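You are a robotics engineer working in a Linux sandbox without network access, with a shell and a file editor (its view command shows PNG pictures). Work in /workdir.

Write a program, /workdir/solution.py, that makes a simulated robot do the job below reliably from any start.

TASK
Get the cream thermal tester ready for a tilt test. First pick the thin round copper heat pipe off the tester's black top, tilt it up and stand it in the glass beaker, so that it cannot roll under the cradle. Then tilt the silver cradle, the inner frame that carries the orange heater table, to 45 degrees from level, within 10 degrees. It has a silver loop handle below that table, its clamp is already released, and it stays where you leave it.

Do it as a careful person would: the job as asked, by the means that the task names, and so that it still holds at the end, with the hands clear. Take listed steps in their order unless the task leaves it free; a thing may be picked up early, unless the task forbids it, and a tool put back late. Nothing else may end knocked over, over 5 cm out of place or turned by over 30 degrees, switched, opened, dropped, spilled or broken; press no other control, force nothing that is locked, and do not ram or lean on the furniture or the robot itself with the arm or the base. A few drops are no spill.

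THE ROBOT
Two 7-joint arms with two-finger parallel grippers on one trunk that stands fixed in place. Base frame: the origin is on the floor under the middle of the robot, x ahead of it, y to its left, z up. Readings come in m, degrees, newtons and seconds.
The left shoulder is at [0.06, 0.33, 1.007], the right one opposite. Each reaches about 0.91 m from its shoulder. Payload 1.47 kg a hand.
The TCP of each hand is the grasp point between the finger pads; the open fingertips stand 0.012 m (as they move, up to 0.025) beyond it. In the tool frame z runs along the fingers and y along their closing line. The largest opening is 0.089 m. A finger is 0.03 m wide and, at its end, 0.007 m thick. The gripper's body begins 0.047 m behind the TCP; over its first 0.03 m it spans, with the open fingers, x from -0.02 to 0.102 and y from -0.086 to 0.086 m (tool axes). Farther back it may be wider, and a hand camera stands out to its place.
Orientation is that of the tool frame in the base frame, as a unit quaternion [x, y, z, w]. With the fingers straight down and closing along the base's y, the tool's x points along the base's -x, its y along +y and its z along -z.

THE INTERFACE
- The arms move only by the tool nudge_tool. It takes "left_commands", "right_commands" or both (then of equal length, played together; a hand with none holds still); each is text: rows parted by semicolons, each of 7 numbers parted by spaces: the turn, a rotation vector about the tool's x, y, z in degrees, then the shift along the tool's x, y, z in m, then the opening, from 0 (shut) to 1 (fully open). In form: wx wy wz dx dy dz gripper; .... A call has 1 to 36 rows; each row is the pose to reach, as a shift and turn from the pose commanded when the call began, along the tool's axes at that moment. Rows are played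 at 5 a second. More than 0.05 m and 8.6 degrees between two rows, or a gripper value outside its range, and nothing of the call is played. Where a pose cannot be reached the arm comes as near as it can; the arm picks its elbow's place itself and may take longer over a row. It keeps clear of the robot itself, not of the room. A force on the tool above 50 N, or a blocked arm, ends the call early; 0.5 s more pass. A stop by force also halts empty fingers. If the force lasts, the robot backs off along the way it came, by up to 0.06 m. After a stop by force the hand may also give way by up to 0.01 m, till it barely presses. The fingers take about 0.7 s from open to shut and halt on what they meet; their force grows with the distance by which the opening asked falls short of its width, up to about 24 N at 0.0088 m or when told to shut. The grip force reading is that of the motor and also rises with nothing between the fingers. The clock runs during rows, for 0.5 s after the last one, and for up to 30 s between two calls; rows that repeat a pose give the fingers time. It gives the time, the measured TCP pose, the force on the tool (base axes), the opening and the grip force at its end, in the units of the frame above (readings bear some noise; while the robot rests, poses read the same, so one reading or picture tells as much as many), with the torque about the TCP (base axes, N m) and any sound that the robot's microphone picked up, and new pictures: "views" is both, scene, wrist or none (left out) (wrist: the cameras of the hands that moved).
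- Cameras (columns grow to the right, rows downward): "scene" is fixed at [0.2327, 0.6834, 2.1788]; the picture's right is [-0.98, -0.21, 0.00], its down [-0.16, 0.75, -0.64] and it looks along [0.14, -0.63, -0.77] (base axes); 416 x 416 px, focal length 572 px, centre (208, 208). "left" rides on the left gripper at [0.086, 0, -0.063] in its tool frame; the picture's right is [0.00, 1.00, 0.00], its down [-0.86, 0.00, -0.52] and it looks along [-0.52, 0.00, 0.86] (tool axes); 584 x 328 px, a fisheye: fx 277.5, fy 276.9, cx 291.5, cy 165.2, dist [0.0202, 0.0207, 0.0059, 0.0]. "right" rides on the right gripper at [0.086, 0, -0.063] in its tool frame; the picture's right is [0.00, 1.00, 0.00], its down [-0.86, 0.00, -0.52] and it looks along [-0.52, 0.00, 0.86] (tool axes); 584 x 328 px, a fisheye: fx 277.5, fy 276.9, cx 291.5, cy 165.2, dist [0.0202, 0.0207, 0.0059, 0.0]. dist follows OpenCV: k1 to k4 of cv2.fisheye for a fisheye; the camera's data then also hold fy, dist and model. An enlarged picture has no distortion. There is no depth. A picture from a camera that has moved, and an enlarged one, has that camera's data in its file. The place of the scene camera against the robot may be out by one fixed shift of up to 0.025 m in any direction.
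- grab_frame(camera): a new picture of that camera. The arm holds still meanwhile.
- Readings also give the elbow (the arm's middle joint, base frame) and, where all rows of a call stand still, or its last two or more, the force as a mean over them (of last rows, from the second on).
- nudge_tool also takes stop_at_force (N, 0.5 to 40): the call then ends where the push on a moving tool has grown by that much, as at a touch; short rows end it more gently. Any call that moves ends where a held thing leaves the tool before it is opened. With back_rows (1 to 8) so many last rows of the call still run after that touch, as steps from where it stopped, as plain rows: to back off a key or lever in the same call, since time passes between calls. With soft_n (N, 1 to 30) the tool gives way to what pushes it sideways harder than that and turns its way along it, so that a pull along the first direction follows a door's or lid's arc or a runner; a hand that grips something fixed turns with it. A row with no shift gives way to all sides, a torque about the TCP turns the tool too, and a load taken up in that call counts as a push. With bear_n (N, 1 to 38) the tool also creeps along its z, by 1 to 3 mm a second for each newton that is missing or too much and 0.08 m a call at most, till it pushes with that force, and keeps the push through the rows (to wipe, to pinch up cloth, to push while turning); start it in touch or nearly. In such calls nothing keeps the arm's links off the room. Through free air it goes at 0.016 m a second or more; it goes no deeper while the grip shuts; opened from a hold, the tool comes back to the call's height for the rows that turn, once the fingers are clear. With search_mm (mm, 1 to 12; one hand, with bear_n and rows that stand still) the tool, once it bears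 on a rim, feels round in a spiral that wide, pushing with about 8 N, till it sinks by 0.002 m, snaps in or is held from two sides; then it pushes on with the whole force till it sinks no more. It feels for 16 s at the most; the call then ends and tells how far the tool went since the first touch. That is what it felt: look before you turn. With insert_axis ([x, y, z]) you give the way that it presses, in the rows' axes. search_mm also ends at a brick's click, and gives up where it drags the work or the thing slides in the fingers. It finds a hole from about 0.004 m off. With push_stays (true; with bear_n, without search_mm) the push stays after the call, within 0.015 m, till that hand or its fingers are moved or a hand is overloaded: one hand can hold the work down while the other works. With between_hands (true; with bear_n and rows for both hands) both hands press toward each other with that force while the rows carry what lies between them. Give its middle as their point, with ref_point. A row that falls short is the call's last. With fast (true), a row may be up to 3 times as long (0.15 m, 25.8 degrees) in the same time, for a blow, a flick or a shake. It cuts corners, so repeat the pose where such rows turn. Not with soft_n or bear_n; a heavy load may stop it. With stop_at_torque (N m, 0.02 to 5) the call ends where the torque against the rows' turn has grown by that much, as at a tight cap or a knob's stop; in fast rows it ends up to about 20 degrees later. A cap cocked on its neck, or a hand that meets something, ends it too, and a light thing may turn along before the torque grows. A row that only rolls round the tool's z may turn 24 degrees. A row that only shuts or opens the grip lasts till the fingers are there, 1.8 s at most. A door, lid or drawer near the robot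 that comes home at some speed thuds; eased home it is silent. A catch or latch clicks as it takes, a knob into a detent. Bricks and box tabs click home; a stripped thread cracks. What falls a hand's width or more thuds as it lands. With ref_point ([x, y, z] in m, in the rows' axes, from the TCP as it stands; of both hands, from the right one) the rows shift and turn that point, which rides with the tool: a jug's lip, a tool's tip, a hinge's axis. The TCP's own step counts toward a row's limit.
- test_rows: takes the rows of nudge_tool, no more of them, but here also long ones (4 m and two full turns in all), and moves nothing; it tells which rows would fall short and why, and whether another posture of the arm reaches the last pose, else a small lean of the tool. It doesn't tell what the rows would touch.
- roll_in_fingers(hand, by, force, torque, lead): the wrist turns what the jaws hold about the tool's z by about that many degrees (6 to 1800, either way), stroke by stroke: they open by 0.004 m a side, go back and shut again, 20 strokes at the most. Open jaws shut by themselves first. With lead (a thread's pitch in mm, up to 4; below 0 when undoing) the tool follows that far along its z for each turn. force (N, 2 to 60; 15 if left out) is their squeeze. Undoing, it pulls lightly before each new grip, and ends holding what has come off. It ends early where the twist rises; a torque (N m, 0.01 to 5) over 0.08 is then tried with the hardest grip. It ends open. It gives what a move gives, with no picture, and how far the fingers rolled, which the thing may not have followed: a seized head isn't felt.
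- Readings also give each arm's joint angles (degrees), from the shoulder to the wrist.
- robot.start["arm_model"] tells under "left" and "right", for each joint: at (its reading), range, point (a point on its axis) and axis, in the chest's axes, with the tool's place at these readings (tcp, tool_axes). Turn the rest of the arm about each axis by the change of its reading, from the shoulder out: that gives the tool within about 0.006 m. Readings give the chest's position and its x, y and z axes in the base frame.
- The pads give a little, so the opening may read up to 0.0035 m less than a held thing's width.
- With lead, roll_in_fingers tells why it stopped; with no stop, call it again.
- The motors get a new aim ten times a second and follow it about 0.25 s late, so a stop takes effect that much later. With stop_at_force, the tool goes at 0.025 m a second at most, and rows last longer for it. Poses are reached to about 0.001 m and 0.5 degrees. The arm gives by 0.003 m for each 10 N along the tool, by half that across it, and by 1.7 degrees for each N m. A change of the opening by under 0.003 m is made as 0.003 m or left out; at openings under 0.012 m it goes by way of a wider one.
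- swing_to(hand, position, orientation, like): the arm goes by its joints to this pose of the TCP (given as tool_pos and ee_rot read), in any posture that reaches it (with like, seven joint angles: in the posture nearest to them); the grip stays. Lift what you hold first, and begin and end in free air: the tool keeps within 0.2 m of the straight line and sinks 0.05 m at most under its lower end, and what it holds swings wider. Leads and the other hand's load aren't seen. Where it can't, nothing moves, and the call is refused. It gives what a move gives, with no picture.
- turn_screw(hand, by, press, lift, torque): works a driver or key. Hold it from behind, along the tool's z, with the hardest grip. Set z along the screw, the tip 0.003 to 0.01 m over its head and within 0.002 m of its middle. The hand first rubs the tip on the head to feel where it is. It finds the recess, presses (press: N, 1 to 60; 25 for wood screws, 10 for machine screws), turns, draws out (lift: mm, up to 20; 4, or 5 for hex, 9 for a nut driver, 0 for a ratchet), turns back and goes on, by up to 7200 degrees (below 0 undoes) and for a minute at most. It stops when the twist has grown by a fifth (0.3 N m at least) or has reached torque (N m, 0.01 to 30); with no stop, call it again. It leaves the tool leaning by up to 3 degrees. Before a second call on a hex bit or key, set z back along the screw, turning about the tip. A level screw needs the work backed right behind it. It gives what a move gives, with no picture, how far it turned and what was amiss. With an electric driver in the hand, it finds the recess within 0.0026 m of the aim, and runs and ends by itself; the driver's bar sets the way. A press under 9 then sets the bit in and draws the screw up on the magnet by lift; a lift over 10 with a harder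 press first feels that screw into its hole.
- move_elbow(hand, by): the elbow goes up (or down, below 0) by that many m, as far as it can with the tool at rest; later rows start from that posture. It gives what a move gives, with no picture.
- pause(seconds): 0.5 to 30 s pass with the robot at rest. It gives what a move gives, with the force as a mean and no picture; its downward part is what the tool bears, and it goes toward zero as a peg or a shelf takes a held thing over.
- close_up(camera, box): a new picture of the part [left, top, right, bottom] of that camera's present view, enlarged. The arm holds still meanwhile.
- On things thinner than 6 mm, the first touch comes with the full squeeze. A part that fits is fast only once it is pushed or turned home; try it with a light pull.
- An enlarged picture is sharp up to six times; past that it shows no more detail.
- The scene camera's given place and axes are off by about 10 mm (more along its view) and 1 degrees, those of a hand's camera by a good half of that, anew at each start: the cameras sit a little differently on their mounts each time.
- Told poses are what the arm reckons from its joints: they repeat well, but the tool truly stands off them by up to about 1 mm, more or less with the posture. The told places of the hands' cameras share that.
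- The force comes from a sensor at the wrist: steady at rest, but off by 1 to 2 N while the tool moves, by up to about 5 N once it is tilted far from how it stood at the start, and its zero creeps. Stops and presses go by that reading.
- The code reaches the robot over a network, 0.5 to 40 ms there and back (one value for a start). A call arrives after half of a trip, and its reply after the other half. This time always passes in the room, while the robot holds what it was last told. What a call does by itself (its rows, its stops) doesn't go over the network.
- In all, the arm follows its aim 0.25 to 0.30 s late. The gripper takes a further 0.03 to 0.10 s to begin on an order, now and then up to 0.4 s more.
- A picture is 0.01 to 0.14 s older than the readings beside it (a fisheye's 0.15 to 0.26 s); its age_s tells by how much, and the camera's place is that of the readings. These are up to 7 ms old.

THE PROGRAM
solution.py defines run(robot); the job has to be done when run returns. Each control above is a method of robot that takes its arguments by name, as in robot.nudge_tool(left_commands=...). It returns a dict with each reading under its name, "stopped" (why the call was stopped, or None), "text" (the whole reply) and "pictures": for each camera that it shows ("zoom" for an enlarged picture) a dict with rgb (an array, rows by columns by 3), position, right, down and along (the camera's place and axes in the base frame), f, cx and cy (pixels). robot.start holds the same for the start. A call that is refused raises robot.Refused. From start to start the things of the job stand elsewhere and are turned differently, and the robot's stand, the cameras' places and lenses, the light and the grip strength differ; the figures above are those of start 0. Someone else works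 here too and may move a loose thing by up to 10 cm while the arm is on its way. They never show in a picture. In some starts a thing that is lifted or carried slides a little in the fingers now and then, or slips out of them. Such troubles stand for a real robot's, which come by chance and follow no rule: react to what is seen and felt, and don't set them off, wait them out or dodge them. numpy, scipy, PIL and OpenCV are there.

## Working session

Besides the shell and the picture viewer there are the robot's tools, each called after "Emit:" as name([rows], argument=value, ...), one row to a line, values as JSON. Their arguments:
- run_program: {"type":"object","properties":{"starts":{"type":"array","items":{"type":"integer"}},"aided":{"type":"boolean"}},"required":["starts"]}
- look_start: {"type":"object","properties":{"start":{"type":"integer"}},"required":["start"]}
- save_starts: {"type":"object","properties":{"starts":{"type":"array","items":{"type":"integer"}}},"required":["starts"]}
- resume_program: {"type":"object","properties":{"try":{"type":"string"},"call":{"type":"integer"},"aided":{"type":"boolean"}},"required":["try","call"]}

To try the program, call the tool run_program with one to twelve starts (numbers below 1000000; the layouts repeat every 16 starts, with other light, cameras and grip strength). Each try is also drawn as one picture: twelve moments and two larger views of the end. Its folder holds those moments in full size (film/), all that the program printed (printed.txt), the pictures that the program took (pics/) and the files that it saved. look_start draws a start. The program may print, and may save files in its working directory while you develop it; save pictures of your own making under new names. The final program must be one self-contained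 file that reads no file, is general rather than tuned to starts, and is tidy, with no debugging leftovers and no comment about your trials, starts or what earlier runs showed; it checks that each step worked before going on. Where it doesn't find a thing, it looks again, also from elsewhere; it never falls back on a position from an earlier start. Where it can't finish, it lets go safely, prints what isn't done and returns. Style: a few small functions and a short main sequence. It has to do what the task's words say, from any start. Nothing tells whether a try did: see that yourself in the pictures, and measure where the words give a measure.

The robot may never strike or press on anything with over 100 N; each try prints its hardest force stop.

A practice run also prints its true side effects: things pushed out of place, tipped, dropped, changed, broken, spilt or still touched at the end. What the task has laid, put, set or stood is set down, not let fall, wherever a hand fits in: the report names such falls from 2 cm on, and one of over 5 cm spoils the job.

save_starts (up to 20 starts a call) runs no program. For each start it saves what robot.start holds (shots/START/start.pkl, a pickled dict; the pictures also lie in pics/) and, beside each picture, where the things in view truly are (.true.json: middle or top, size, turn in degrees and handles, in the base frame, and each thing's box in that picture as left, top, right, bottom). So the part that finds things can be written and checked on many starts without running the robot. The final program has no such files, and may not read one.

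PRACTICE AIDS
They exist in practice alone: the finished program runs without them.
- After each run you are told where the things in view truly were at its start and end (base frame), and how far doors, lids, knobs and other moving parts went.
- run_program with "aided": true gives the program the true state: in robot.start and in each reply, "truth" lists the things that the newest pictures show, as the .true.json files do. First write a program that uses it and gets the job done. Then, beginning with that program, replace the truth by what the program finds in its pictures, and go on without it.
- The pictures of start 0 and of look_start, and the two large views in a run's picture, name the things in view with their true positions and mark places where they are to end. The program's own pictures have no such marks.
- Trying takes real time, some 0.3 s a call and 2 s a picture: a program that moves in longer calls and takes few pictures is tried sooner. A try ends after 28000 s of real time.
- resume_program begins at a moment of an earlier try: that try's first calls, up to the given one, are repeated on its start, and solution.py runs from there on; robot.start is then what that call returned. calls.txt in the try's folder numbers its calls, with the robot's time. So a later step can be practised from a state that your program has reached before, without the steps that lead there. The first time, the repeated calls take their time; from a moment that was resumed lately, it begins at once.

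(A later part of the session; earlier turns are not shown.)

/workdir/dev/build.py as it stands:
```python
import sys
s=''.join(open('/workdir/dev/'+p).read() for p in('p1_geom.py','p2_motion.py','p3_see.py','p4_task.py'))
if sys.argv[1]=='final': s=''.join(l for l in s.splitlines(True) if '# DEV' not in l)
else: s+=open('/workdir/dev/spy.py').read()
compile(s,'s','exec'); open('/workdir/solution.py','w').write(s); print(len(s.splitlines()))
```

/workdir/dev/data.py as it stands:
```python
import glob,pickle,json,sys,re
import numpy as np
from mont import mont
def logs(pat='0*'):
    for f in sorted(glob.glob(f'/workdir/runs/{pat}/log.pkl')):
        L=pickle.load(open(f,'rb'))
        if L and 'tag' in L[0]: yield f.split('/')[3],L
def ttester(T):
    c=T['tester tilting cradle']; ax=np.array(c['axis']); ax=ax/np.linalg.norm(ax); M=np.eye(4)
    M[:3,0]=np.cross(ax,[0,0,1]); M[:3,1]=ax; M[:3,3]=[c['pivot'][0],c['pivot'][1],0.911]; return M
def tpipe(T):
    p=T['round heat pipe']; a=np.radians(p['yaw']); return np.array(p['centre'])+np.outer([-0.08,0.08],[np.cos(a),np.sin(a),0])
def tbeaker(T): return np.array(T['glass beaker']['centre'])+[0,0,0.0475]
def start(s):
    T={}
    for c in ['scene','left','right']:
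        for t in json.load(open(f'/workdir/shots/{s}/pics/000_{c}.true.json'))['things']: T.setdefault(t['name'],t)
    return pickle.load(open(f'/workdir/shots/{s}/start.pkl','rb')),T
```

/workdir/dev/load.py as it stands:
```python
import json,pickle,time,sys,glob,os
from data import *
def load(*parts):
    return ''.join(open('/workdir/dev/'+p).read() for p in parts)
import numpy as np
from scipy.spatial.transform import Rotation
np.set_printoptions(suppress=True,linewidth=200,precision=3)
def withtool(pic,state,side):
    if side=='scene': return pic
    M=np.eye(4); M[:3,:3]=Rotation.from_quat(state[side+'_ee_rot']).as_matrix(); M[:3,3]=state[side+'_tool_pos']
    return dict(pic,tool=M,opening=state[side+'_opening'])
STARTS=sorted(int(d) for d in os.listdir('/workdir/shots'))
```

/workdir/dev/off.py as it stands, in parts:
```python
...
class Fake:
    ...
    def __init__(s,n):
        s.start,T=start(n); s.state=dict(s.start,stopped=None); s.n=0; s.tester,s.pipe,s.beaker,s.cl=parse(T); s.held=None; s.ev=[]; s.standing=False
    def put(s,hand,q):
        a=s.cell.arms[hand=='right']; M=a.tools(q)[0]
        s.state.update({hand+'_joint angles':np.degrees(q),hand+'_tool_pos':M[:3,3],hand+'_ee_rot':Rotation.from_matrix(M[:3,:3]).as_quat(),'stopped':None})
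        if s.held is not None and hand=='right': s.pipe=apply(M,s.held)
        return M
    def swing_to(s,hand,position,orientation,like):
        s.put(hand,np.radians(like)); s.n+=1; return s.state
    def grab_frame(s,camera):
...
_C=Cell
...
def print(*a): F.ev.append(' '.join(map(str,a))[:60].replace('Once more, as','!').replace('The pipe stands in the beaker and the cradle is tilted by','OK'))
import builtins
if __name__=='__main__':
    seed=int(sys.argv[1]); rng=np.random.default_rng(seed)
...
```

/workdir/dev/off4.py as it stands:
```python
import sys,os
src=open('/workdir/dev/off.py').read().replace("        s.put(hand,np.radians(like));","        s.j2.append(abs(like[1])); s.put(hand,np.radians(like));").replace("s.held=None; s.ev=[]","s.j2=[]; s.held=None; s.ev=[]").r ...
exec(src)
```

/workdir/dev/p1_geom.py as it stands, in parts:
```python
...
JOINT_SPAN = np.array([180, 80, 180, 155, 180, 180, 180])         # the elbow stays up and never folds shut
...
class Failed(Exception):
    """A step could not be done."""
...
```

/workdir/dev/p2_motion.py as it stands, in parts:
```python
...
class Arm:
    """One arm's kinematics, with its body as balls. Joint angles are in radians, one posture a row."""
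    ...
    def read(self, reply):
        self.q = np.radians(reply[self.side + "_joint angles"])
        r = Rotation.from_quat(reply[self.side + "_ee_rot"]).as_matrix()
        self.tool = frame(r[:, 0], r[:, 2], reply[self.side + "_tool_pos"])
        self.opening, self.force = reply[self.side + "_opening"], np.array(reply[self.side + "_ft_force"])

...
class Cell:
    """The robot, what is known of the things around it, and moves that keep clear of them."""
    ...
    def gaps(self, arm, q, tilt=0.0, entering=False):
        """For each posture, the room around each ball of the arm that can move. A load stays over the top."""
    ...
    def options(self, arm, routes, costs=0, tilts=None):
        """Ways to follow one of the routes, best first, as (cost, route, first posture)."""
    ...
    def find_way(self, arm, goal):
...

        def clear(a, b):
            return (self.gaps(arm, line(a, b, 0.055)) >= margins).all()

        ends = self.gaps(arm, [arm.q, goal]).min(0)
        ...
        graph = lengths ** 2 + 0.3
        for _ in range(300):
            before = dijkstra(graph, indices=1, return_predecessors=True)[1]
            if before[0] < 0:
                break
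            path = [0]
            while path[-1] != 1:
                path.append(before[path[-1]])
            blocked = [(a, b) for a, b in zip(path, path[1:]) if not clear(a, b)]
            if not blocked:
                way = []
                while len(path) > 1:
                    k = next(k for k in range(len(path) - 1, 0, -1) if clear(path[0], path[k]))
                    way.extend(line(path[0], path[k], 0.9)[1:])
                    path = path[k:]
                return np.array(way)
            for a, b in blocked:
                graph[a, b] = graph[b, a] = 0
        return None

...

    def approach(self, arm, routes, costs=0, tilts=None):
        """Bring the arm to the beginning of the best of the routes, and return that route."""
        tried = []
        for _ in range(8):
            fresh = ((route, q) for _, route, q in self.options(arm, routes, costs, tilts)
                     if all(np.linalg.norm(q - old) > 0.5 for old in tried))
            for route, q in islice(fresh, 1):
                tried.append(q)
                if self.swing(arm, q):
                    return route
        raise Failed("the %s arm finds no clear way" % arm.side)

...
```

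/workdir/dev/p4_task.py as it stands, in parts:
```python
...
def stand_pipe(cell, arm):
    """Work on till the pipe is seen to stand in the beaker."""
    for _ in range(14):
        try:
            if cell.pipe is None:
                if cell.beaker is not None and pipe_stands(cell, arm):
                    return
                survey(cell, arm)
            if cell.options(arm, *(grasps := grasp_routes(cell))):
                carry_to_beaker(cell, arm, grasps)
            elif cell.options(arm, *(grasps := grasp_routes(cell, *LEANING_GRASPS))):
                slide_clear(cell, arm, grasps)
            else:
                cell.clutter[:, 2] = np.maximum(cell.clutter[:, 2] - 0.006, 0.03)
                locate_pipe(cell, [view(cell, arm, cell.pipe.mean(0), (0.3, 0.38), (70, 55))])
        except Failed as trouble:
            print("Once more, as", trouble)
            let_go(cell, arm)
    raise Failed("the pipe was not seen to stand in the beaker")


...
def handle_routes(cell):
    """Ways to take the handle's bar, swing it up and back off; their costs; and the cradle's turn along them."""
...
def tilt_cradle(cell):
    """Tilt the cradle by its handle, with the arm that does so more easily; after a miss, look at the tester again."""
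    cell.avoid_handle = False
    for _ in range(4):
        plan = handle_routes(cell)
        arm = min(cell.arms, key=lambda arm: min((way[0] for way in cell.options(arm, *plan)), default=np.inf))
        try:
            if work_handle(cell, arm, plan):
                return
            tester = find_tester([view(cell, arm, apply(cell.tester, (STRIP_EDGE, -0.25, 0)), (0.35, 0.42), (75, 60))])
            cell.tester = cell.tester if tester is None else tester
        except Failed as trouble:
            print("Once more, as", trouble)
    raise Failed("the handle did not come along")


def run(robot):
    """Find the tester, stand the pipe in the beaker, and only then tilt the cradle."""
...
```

```bash
cd /workdir/dev; export OMP_NUM_THREADS=1; cat > off5.py <<'E'
import sys,os
src=open('/workdir/dev/off.py').read().split("if __name__")[0].replace("        s.put(hand,np.radians(like));","        s.j2.append(abs(like[1])); s.put(hand,np.radians(like));").replace("s.held=None; s.ev=[]","s.j2=[]; s.held=None; s.ev=[]")
exec(src)
JOINT_SPAN[1]=float(sys.argv[1])
_fw=_C.find_way
def fw(s,arm,goal):
    w=_fw(s,arm,goal)
    if w is None:
        f=sys._getframe(3); F.ev.append('NOWAY(%s %s)'%(f.f_code.co_name,arm.side[0]))
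        if os.environ.get('V'): builtins.print('   ',f.f_code.co_name,np.degrees(arm.q).round(),np.degrees(goal).round(),s.gaps(arm,[arm.q,goal]).min(1))
    return w
_C.find_way=fw
_op=_C.options
def op(s,arm,*a):
    o=_op(s,arm,*a)
    f=sys._getframe(1)
    if f.f_code.co_name=='approach' and not o: F.ev.append('NOOPT(%s %s)'%(f.f_back.f_code.co_name,arm.side[0]))
    if f.f_code.co_name=='<lambda>': F.ev.append('%s:%d/%.1f'%(arm.side[0],len(o),o[0][0] if o else 99))
    return o
_C.options=op
for n in map(int,sys.argv[3:]):
  for seed in range(int(sys.argv[2])):
    RNG=np.random.default_rng(seed); t0=time.time(); F=Fake(n); run(F)
    builtins.print(n,seed,F.n,'low',int((np.array(F.j2)>62).sum()),round(max(F.j2)),*F.ev[:22],round(time.time()-t0),flush=True)
E
V=1 timeout 500 python3 off5.py 80 8 8 > o1.txt 2>&1 & V=1 timeout 500 python3 off5.py 110 8 8 > o2.txt 2>&1; wait; cut -c1-250 o1.txt | head -50; echo; cut -c1-250 o2.txt | head -40
```

```text
    work_handle [ 22.  -5. -82.  72. -13. 119. -35.] [ 74. -24.  -6. 145. -79. 111.  35.] [0.088 0.095]
    work_handle [ 22.  -5. -82.  72. -13. 119. -35.] [100. -27. -28. 145. -83. 122.  36.] [0.088 0.095]
    work_handle [ 22.  -5. -82.  72. -13. 119. -35.] [ 83.  -7. -20. 129. -72. 119.  38.] [0.088 0.092]
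    work_handle [ 22.  -5. -82.  72. -13. 119. -35.] [ 61.  -7.   1. 130. -71. 117.  37.] [0.088 0.092]
    work_handle [ 22.  -5. -82.  72. -13. 119. -35.] [ 50. -24.  15. 146. -75. 102.  33.] [0.088 0.095]
8 0 29 low 0 59 carry l:144/2.9 r:294/2.3 NOWAY(work_handle r) NOWAY(work_handle r) NOWAY(work_handle r) NOWAY(work_handle r) NOWAY(work_handle r) OK 46 20
8 1 34 low 0 62 carry l:138/2.8 r:157/2.5 OK 46 9
    work_handle [  51.  -22. -100.   59.  -24.  127.   -1.] [ 96. -26. -24. 145. -82. 120.  36.] [0.117 0.095]
    work_handle [  51.  -22. -100.   59.  -24.  127.   -1.] [ 75. -24.  -7. 145. -79. 112.  35.] [0.117 0.095]
    work_handle [  51.  -22. -100.   59.  -24.  127.   -1.] [113. -10. -47. 129. -74. 124.  39.] [0.117 0.092]
    work_handle [  51.  -22. -100.   59.  -24.  127.   -1.] [ 49. -25.  15. 146. -75. 102.  33.] [0.117 0.095]
    work_handle [  51.  -22. -100.   59.  -24.  127.   -1.] [ 53.  -7.   9. 130. -71. 116.  37.] [0.117 0.092]
8 2 34 low 0 59 carry l:162/2.9 r:266/2.3 NOWAY(work_handle r) NOWAY(work_handle r) NOWAY(work_handle r) NOWAY(work_handle r) NOWAY(work_handle r) OK 46 19
    work_handle [ 20.  11. -99.  72.   2. 117. -49.] [ 78. -24. -10. 145. -79. 113.  35.] [0.088 0.095]
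8 3 29 low 0 61 carry l:141/2.8 r:181/2.4 NOWAY(work_handle r) OK 46 11
    work_handle [ 20.  11. -99.  72.   2. 117. -49.] [ 85. -24. -15. 145. -80. 115.  35.] [0.088 0.095]
    work_handle [ 20.  11. -99.  72.   2. 117. -49.] [107. -29. -33. 145. -84. 125.  36.] [0.088 0.095]
    work_handle [ 20.  11. -99.  72.   2. 117. -49.] [ 69.  -7.  -6. 129. -71. 117.  38.] [0.088 0.092]
    work_handle [ 20.  11. -99.  72.   2. 117. -49.] [ 59. -24.   7. 146. -77. 106.  33.] [0.088 0.095]
    work_handle [ 20.  11. -99.  72.   2. 117. -49.] [106.  -9. -41. 129. -74. 122.  39.] [0.088 0.092]
    work_handle [ 20.  11. -99.  72.   2. 117. -49.] [ 37.  -8.  24. 130. -70. 114.  36.] [0.088 0.092]
8 4 29 low 0 59 carry l:118/2.9 r:186/2.4 NOWAY(work_handle r) NOWAY(work_handle r) NOWAY(work_handle r) NOWAY(work_handle r) NOWAY(work_handle r) NOWAY(work_handle r) OK 46 23
8 5 34 low 0 60 carry l:157/2.9 r:291/2.3 OK 46 8
    work_handle [ 25.  -7. -83.  72. -14. 119. -33.] [ 79. -24. -10. 145. -80. 113.  35.] [0.088 0.095]
    work_handle [ 25.  -7. -83.  72. -14. 119. -33.] [108. -29. -34. 145. -85. 126.  37.] [0.088 0.095]
    work_handle [ 25.  -7. -83.  72. -14. 119. -33.] [ 56. -24.   9. 146. -76. 105.  33.] [0.088 0.095]
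    work_handle [ 25.  -7. -83.  72. -14. 119. -33.] [108.  -9. -43. 129. -74. 123.  39.] [0.088 0.092]
    work_handle [ 25.  -7. -83.  72. -14. 119. -33.] [ 39.  -7.  22. 130. -70. 114.  36.] [0.088 0.092]
    work_handle [ 25.  -7. -83.  72. -14. 119. -33.] [ 86.  -7. -23. 129. -72. 119.  38.] [0.088 0.092]
    work_handle [ 25.  -7. -83.  72. -14. 119. -33.] [129. -15. -61. 129. -77. 129.  41.] [0.088 0.092]
    work_handle [ 25.  -7. -83.  72. -14. 119. -33.] [ 64.  -7.  -2. 130. -71. 117.  37.] [0.088 0.092]
    work_handle [ 25.  -7. -83.  72. -14. 119. -33.] [ 77. -24.  -8. 145. -79. 112.  35.] [0.088 0.095]
    work_handle [ 25.  -7. -83.  72. -14. 119. -33.] [ 98. -26. -26. 145. -83. 121.  36.] [0.088 0.095]
8 6 31 low 1 67 carry l:142/2.9 r:273/2.3 NOWAY(work_handle r) NOWAY(work_handle r) NOWAY(work_handle r) NOWAY(work_handle r) NOWAY(work_handle r) NOWAY(work_handle r) NOWAY(work_handle r) NOWAY(work_handle r) ! the right arm finds no clear way l:151
    work_handle [  52.  -19. -107.   59.  -20.  126.   -4.] [101. -27. -28. 145. -83. 122.  36.] [0.117 0.095]
    work_handle [  52.  -19. -107.   59.  -20.  126.   -4.] [ 80. -24. -10. 145. -80. 113.  35.] [0.117 0.095]
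    work_handle [  52.  -19. -107.   59.  -20.  126.   -4.] [ 57. -24.   8. 146. -76. 105.  33.] [0.117 0.095]
    work_handle [  52.  -19. -107.   59.  -20.  126.   -4.] [113. -10. -48. 129. -74. 124.  39.] [0.117 0.092]
    work_handle [  52.  -19. -107.   59.  -20.  126.   -4.] [ 86.  -7. -23. 129. -72. 119.  38.] [0.117 0.092]
    work_handle [  52.  -19. -107.   59.  -20.  126.   -4.] [ 63.  -7.  -1. 130. -71. 117.  37.] [0.117 0.092]
    work_handle [  52.  -19. -107.   59.  -20.  126.   -4.] [ 40.  -7.  21. 130. -70. 114.  37.] [0.117 0.092]
    work_handle [  52.  -19. -107.   59.  -20.  126.   -4.] [ 36. -27.  26. 146. -73.  97.  31.] [0.117 0.089]
    work_handle [  52.  -19. -107.   59.  -20.  126.   -4.] [101. -27. -28. 145. -83. 122.  36.] [0.117 0.095]
    work_handle [  52.  -19. -107.   59.  -20.  126.   -4.] [ 66. -23.   1. 146. -78. 108.  34.] [0.117 0.095]
    work_handle [  52.  -19. -107.   59.  -20.  126.   -4.] [ 73.  -7. -10. 129. -72. 118.  38.] [0.117 0.092]
    work_handle [  52.  -19. -107.   59.  -20.  126.   -4.] [ 51.  -7.  10. 130. -70. 116.  37.] [0.117 0.092]
    work_handle [  52.  -19. -107.   59.  -20.  126.   -4.] [128. -14. -60. 129. -77. 128.  41.] [0.117 0.092]
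8 7 35 low 2 80 carry l:150/2.9 r:255/2.3 NOWAY(work_handle r) NOWAY(work_handle r) NOWAY(work_handle r) NOWAY(work_handle r) NOWAY(work_handle r) NOWAY(work_handle r) NOWAY(work_handle r) NOWAY(work_handle r) ! the right arm finds no clear way l:152

    work_handle [  30.   38. -128.   86.   19.  116.  -96.] [ 86. -24. -16. 145. -81. 115.  35.] [0.049 0.095]
    work_handle [  30.   38. -128.   86.   19.  116.  -96.] [103.  -9. -38. 129. -73. 122.  39.] [0.049 0.092]
    work_handle [  30.   38. -128.   86.   19.  116.  -96.] [ 72.  -7.  -9. 129. -72. 118.  38.] [0.049 0.092]
    work_handle [  30.   38. -128.   86.   19.  116.  -96.] [ 47. -25.  17. 146. -75. 101.  32.] [0.049 0.095]
8 0 32 low 2 75 carry l:49/3.6 r:124/2.6 NOWAY(work_handle r) NOWAY(work_handle r) NOWAY(work_handle r) NOWAY(work_handle r) OK 46 19
    work_handle [ 22.   9. -98.  72.  -0. 117. -47.] [ 88. -25. -17. 145. -81. 116.  35.] [0.088 0.095]
    work_handle [ 22.   9. -98.  72.  -0. 117. -47.] [110. -30. -36. 145. -85. 127.  37.] [0.088 0.095]
8 1 31 low 2 69 carry l:133/2.8 r:175/2.4 NOWAY(work_handle r) NOWAY(work_handle r) OK 46 12
    work_handle [  50.  -22. -100.   59.  -24.  127.   -1.] [ 96. -26. -24. 145. -82. 120.  36.] [0.117 0.095]
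    work_handle [  50.  -22. -100.   59.  -24.  127.   -1.] [ 64. -23.   3. 146. -77. 107.  34.] [0.117 0.095]
    work_handle [  50.  -22. -100.   59.  -24.  127.   -1.] [101.  -8. -36. 129. -73. 121.  39.] [0.117 0.092]
    work_handle [  50.  -22. -100.   59.  -24.  127.   -1.] [ 78.  -7. -15. 129. -72. 118.  38.] [0.117 0.092]
    work_handle [  50.  -22. -100.   59.  -24.  127.   -1.] [126. -14. -59. 129. -76. 128.  40.] [0.117 0.092]
    work_handle [  50.  -22. -100.   59.  -24.  127.   -1.] [117. -33. -41. 145. -87. 131.  37.] [0.117 0.075]
    work_handle [  50.  -22. -100.   59.  -24.  127.   -1.] [ 53.  -7.   9. 130. -71. 116.  37.] [0.117 0.092]
8 2 32 low 7 82 carry l:164/2.9 r:262/2.3 NOWAY(work_handle r) NOWAY(work_handle r) NOWAY(work_handle r) NOWAY(work_handle r) NOWAY(work_handle r) NOWAY(work_handle r) NOWAY(work_handle r) OK 46 24
    work_handle [ 22.   9. -99.  72.   0. 117. -47.] [ 82. -24. -12. 145. -80. 114.  35.] [0.088 0.095]
8 3 29 low 1 70 carry l:144/2.8 r:173/2.4 NOWAY(work_handle r) OK 46 11
    work_handle [  18.   14. -100.   72.    5.  117.  -52.] [ 81. -24. -12. 145. -80. 114.  35.] [0.088 0.095]
    work_handle [  18.   14. -100.   72.    5.  117.  -52.] [105. -28. -31. 145. -84. 124.  36.] [0.088 0.095]
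    work_handle [  18.   14. -100.   72.    5.  117.  -52.] [ 60. -24.   6. 146. -77. 106.  34.] [0.088 0.095]
    work_handle [  18.   14. -100.   72.    5.  117.  -52.] [ 89.  -7. -25. 129. -72. 120.  38.] [0.088 0.092]
8 4 28 low 2 64 carry l:120/2.9 r:170/2.5 NOWAY(work_handle r) NOWAY(work_handle r) NOWAY(work_handle r) NOWAY(work_handle r) OK 46 18
    work_handle [ 50. -23. -98.  59. -25. 128.   0.] [ 91. -25. -20. 145. -81. 118.  36.] [0.117 0.095]
    work_handle [ 50. -23. -98.  59. -25. 128.   0.] [ 70. -23.  -3. 145. -78. 110.  34.] [0.117 0.095]
    work_handle [ 50. -23. -98.  59. -25. 128.   0.] [117. -33. -41. 145. -87. 131.  37.] [0.117 0.075]
    work_handle [ 50. -23. -98.  59. -25. 128.   0.] [106.  -9. -41. 129. -74. 122.  39.] [0.117 0.092]
    work_handle [ 50. -23. -98.  59. -25. 128.   0.] [ 48. -25.  17. 146. -75. 101.  33.] [0.117 0.095]
    work_handle [ 50. -23. -98.  59. -25. 128.   0.] [ 56.  -7.   6. 130. -71. 116.  37.] [0.117 0.092]
8 5 35 low 9 79 carry l:139/2.9 r:267/2.3 NOWAY(work_handle r) NOWAY(work_handle r) NOWAY(work_handle r) NOWAY(work_handle r) NOWAY(work_handle r) NOWAY(work_handle r) OK 46 23
    work_handle [  11.   23. -105.   72.   13.  119.  -59.] [ 78. -24.  -9. 145. -79. 112.  35.] [0.082 0.095]
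8 6 25 low 0 62 carry l:121/2.9 r:141/2.5 NOWAY(work_handle r) OK 46 12
    work_handle [ 50. -22. -99.  59. -25. 127.  -0.] [ 99. -27. -27. 145. -83. 121.  36.] [0.117 0.095]
    work_handle [ 50. -22. -99.  59. -25. 127.  -0.] [ 72. -24.  -5. 145. -79. 111.  34.] [0.117 0.095]
    work_handle [ 50. -22. -99.  59. -25. 127.  -0.] [ 82.  -7. -19. 129. -72. 119.  38.] [0.117 0.092]
    work_handle [ 50. -22. -99.  59. -25. 127.  -0.] [ 47. -25.  17. 146. -75. 101.  32.] [0.117 0.095]
    work_handle [ 50. -22. -99.  59. -25. 127.  -0.] [115. -10. -49. 129. -75. 124.  39.] [0.117 0.092]
    work_handle [ 50. -22. -99.  59. -25. 127.  -0.] [ 60.  -7.   2. 130. -71. 117.  37.] [0.117 0.092]
    work_handle [ 50. -22. -99.  59. -25. 127.  -0.] [ 39.  -7.  22. 130. -70. 114.  36.] [0.117 0.092]
8 7 30 low 4 82 carry l:149/2.9 r:279/2.3 NOWAY(work_handle r) NOWAY(work_handle r) NOWAY(work_handle r) NOWAY(work_handle r) NOWAY(work_handle r) NOWAY(work_handle r) NOWAY(work_handle r) OK 46 25
```

```bash
cd /workdir/dev; export OMP_NUM_THREADS=1; cat > off6.py <<'E'
import sys,os,copy
src=open('/workdir/dev/off.py').read().split("if __name__")[0]
exec(src)
B=[]
_fw=_C.find_way
def fw(s,arm,goal):
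    if (s.gaps(arm,np.linspace(arm.q,goal,60)).min()<0.01):
        B.append(dict(n=F.nn,tag=sys._getframe(3).f_code.co_name,cell={k:copy.deepcopy(v) for k,v in s.__dict__.items() if k not in('robot','arms')},arms=[copy.deepcopy(a.__dict__) for a in s.arms],k=s.arms.index(arm),goal=goal))
    return _fw(s,arm,goal)
_C.find_way=fw
seed=int(sys.argv[1])
for rep in range(2):
  for n in list(range(16))+[2,8]:
    RNG=np.random.default_rng(seed*100+rep*20+len(B)); F=Fake(n); F.nn=n; run(F)
    if any('!' in e for e in F.ev): builtins.print(n,F.ev)
pickle.dump(B,open(f'bench{seed}.pkl','wb')); builtins.print(len(B))
E
timeout 570 python3 off6.py 1 & timeout 570 python3 off6.py 2; wait
```

```text
87
8 ['carry', '! the right arm finds no clear way', 'OK 46']
120
```

```bash
cd /workdir/dev; export OMP_NUM_THREADS=1; cat > bw.py <<'E'
from load import *
exec(load('p1_geom.py','p2_motion.py'))
B=pickle.load(open('bench1.pkl','rb'))+pickle.load(open('bench2.pkl','rb'))
def mk(b):
    c=Cell.__new__(Cell); c.__dict__.update(b['cell']); c.arms=[]
    for d in b['arms']:
        a=Arm.__new__(Arm); a.__dict__.update(d); c.arms.append(a)
    return c,c.arms[b['k']]
def variant(N=900,keep=300,iters=300,W=1.0,S=0.1,sig=1.0):
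  def find_way(self, arm, goal):
        def line(a, b, step):
            return np.linspace(nodes[a], nodes[b], 2 + int(lengths[a, b] / step))
        def room(a, b):
            return (self.gaps(arm, line(a, b, 0.055)) - margins).min(1)
        ends = self.gaps(arm, [arm.q, goal]).min(0)
        margins = np.minimum(np.maximum(ends - 0.025, ends.min() - 0.003), 0.03)
        nodes = arm.q + (goal - arm.q) * RNG.uniform(-0.1, 1.1, (N, 1))
        nodes = np.clip(nodes + RNG.normal(size=(N, 7)) * RNG.uniform(0.05, sig, (N, 1)), arm.low, arm.high)
        nodes = np.r_[[arm.q, goal], nodes[(self.gaps(arm, nodes) > margins + 0.01).all(1)][:keep]]
        lengths = cdist(nodes, nodes)
        graph = lengths ** 2 + 0.3
        for it in range(iters):
            before = dijkstra(graph, indices=1, return_predecessors=True)[1]
            if before[0] < 0:
                break
            path = [0]
            while path[-1] != 1:
                path.append(before[path[-1]])
            blocked = [(a, b, r) for a, b in zip(path, path[1:]) if (r := room(a, b)).min() < 0]
            if not blocked:
                way = []
                while len(path) > 1:
                    k = next(k for k in range(len(path) - 1, 0, -1) if room(path[0], path[k]).min() >= 0)
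                    way.extend(line(path[0], path[k], 0.9)[1:])
                    path = path[k:]
                return np.array(way)
            for a, b, r in blocked:
                if W:
                    to = np.linalg.norm(nodes - line(a, b, 0.055)[r.argmin()], axis=1)
                    graph += W * np.exp((lengths - to - to[:, None]) / S)
                graph[a, b] = graph[b, a] = np.inf
        return None
  return find_way
if __name__=='__main__':
  for spec in sys.argv[1:]:
    f=eval('variant(%s)'%spec); fails=[]; T=[]; L=[]
    for i,b in enumerate(B):
        c,a=mk(b); t=time.time(); w=f(c,a,b['goal']); T.append(time.time()-t)
        if w is None: fails.append((b['n'],b['tag'][:4]))
        else: L.append(np.linalg.norm(np.diff(np.r_[[a.q],w],axis=0),axis=1).sum()/np.linalg.norm(a.q-b['goal']))
    from collections import Counter
    print(spec,len(B),'fails',len(fails),dict(Counter(fails)),'t %.2f max %.1f'%(np.mean(T),max(T)),'len %.2f %.2f'%(np.mean(L),np.max(L)),flush=True)
E
timeout 570 python3 bw.py W=0 W=1,S=0.1 W=3,S=0.3 & timeout 570 python3 bw.py W=1,S=0.3 W=5,S=0.1 W=10,S=0.5; wait
```

```text
W=1,S=0.3 207 fails 0 {} t 0.15 max 1.3 len 1.36 3.02
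W=5,S=0.1 207 fails 0 {} t 0.18 max 2.0 len 1.33 2.39
W=10,S=0.5 207 fails 0 {} t 0.10 max 1.1 len 1.64 4.26
W=0 207 fails 34 {(8, 'work'): 33, (2, 'work'): 1} t 0.47 max 2.4 len 1.15 2.01
W=1,S=0.1 207 fails 6 {(8, 'work'): 6} t 0.29 max 2.4 len 1.28 2.28
W=3,S=0.3 207 fails 0 {} t 0.12 max 0.9 len 1.42 3.26
```

```bash
cd /workdir/dev; export OMP_NUM_THREADS=1; python3 - <<'E'
f='/workdir/dev/p2_motion.py'; s=open(f).read()
def sub(a,b):
    global s
    assert s.count(a)==1,a; s=s.replace(a,b)
sub('''        def clear(a, b):
            return (self.gaps(arm, line(a, b, 0.055)) >= margins).all()
''','''        def obstacle(a, b):
            """The tightest posture on the line, if it has too little room."""
            room = (self.gaps(arm, line(a, b, 0.055)) - margins).min(1)
            return line(a, b, 0.055)[room.argmin()] if room.min() < 0 else None
''')
sub('''            blocked = [(a, b) for a, b in zip(path, path[1:]) if not clear(a, b)]
''','''            blocked = [(a, b, q) for a, b in zip(path, path[1:]) if (q := obstacle(a, b)) is not None]
''')
sub("if clear(path[0], path[k]))","if obstacle(path[0], path[k]) is None)")
sub('''            for a, b in blocked:
                graph[a, b] = graph[b, a] = 0
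''','''            for a, b, q in blocked:
                # Lines that pass near a blocked posture are tried later.
                distances = np.linalg.norm(nodes - q, axis=1)
                graph += 1.5 * np.exp((lengths - distances - distances[:, None]) / 0.25)
                graph[a, b] = graph[b, a] = np.inf
''')
open(f,'w').write(s)
E
cat > bw2.py <<'E'
from bw import *
fails=0;T=[];L=[]
for b in B*2:
    c,a=mk(b); t=time.time(); w=c.find_way(a,b['goal']); T.append(time.time()-t)
    if w is None: fails+=1
    else: L.append(np.linalg.norm(np.diff(np.r_[[a.q],w],axis=0),axis=1).sum()/np.linalg.norm(a.q-b['goal']))
print(fails,np.mean(T),max(T),np.mean(L),max(L))
E
(python3 bw2.py; timeout 400 python3 off5.py 80 3 8 2 0 ) > o1.txt 2>&1 & timeout 560 python3 off5.py 80 2 1 3 4 5 6 7 9 10 11 12 13 14 15 > o2.txt 2>&1; wait; cut -c1-200 o1.txt o2.txt
```

```text
0 0.15961405505304752 1.7946856021881104 1.363281920852901 3.565540515341519
8 0 31 low 2 80 carry l:144/2.9 r:294/2.3 OK 46 9
8 1 35 low 1 66 carry l:138/2.8 r:157/2.5 OK 46 8
8 2 35 low 0 59 carry l:162/2.9 r:266/2.3 OK 46 9
2 0 34 low 0 60 slide 0.03 slide 0.02 slide 0.03 carry l:105/2.9 r:83/2.4 OK 46 17
2 1 39 low 0 59 slide 0.03 slide 0.02 carry l:125/2.9 r:293/2.1 OK 46 15
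2 2 35 low 0 60 slide 0.03 slide 0.03 carry l:107/2.9 r:119/2.4 OK 46 14
0 0 28 low 0 57 carry l:76/3.4 r:100/2.6 OK 46 8
0 1 30 low 0 57 carry l:73/3.4 r:81/2.6 OK 46 8
0 2 29 low 0 57 carry l:61/3.4 r:85/2.7 OK 46 8
1 0 25 low 0 55 slide 0.10 carry l:213/3.0 r:152/2.7 OK 46 11
1 1 27 low 0 49 slide 0.10 carry l:216/3.0 r:131/2.7 OK 46 10
3 0 27 low 0 57 carry l:86/3.4 r:64/2.7 OK 46 8
3 1 28 low 0 57 carry l:90/3.4 r:78/2.7 OK 46 8
4 0 31 low 0 57 slide 0.21 carry l:88/3.1 r:306/2.0 OK 46 12
4 1 34 low 1 62 slide 0.21 carry l:99/3.1 r:270/2.4 OK 46 11
5 0 27 low 0 61 carry l:91/3.1 r:275/2.4 OK 46 8
5 1 29 low 0 59 carry l:99/3.1 r:261/2.4 OK 46 8
6 0 28 low 0 55 carry l:211/3.0 r:121/2.9 OK 46 8
6 1 27 low 0 49 carry l:221/3.0 r:235/2.3 OK 46 8
7 0 28 low 1 63 carry l:88/2.9 r:296/2.0 OK 46 8
7 1 28 low 0 51 carry l:99/3.0 r:202/2.2 OK 46 8
9 0 33 low 0 59 carry l:154/3.0 r:193/2.2 OK 46 8
9 1 32 low 0 51 carry l:150/3.0 r:141/2.3 OK 46 8
10 0 30 low 0 46 slide 0.10 carry l:121/3.2 r:82/2.4 OK 46 10
10 1 32 low 1 63 slide 0.09 carry l:112/3.2 r:234/2.3 OK 46 12
11 0 36 low 0 53 slide 0.05 carry l:142/3.0 r:199/2.7 OK 46 11
11 1 29 low 0 48 carry NOOPT(grip_pipe r) NOOPT(grip_pipe r) NOOPT(grip_pipe r) l:208/3.0 r:121/2.8 OK 46 8
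12 0 30 low 0 59 carry l:46/3.4 r:97/2.6 OK 46 8
12 1 33 low 0 57 carry l:54/3.4 r:103/2.6 OK 46 8
13 0 26 low 0 48 carry l:51/3.8 r:104/2.6 OK 46 8
13 1 26 low 0 56 carry l:56/3.8 r:153/2.5 OK 46 8
14 0 29 low 0 61 carry l:89/3.1 r:210/2.1 OK 46 8
14 1 30 low 0 57 carry l:97/3.1 r:274/2.4 OK 46 8
15 0 38 low 0 56 slide 0.10 carry l:107/2.9 r:151/2.3 OK 46 11
15 1 34 low 0 47 slide 0.15 carry l:98/2.9 r:159/2.3 OK 46 11
```

```bash
cd /workdir/dev; export OMP_NUM_THREADS=1; python3 - <<'E'
f='/workdir/dev/p4_task.py'; s=open(f).read()
def sub(a,b):
    global s
    assert s.count(a)==1,a; s=s.replace(a,b)
sub('''    cell.avoid_handle = False
    for _ in range(4):
        plan = handle_routes(cell)
        arm = min(cell.arms, key=lambda arm: min((way[0] for way in cell.options(arm, *plan)), default=np.inf))
''','''    cell.avoid_handle, failed = False, []
    for _ in range(4):
        plan = handle_routes(cell)
        costs = [failed.count(arm) + min((way[0] for way in cell.options(arm, *plan)), default=99) for arm in cell.arms]
        arm = cell.arms[np.argmin(costs)]
''')
sub('''            print("Once more, as", trouble)
    raise Failed("the handle''','''            print("Once more, as", trouble)
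            failed.append(arm)
    raise Failed("the handle''')
open(f,'w').write(s)
E
(for s in 11 12 13; do python3 off.py $s; done > o1.txt 2>&1) & (for s in 14 15 16; do python3 off.py $s; done > o2.txt 2>&1); wait; cat o1.txt o2.txt | wc -l; cat o1.txt o2.txt | grep -c 'OK 4'; cat o1.txt o2.txt | grep '!\|Not\|slide.*slide\|Error' | cut -c1-260
```

```text
96
95
11 [-0.11 -0.16 -0.1  -0.  ] 26 Not done: standing the pipe in the beaker and tilting the cr 17
15 [-0.18  0.04 -0.1  -0.1 ] 40 slide 0.03 slide 0.21 carry OK 46 13
8 [ 0.02 -0.33  0.18 -0.3 ] 44 slide 0.08 slide 0.03 slide 0.03 slide 0.03 carry OK 46 19
```

```bash
cd /workdir/dev; python3 build.py final; cp ../solution.py old/final_v22.py; awk 'length>120{print FILENAME": "FNR}' ../solution.py; grep -n '#' ../solution.py; python3 -m pyflakes ../solution.py 2>&1 | head
```

```text
916
15:# The tester's frame: origin on its top under the cradle's middle, x to its back, y along the tilt axis.
23:FITTINGS = [((-0.085, -0.2, 0), (0.13, 0.2, 0.016)),               # base plate
24:            ((-0.075, -0.168, 0), (0.075, 0.22, 0.45)),            # uprights and clamp
25:            ((-0.18, -0.425, 0), (-0.144, -0.385, 0.03)),          # emergency stop
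26:            ((-0.25, -1.5, -0.9), (0.6, -0.93, 0.4))]              # chiller
27:CRADLE_BOXES = [((-0.085, -0.14, 0.25), (0.085, 0.14, 0.68)),      # frame and ram
28:                ((-0.12, -0.09, 0.36), (-0.085, 0.08, 0.41)),      # hoses
29:                ((-0.087, -0.075, 0.14), (0.085, 0.12, 0.25)),     # lower frame
30:                ((-0.02, 0, 0.03), (0.02, 0.05, 0.14))]            # lifting screw
35:# The robot: its stand, mast and head as boxes in the base frame, with the room that the arms keep from them by
36:# themselves, and a hand as balls (x, y, z, radius) in the tool frame.
44:JOINT_SPAN = np.array([180, 80, 180, 155, 180, 180, 180])         # the elbow stays up and never folds shut
47:# The pipe is carried by an upright hand, a stub's length from its end. A leaning hand (stubs, leans, turns)
48:# only draws it out of a tight place.
58:# ---------------------------------------------------------------- geometry
92:# ---------------------------------------------------------------- arms and obstacles
311:                # Lines that pass near a blocked posture are tried later.
384:# ---------------------------------------------------------------- seeing
551:# ---------------------------------------------------------------- looking around
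651:# ---------------------------------------------------------------- the pipe
685:    # At a flat angle the pipe's mirror image in the top draws it toward the camera: so far, trust the earlier look.
833:# ---------------------------------------------------------------- the cradle
python3.13: No module named pyflakes
```

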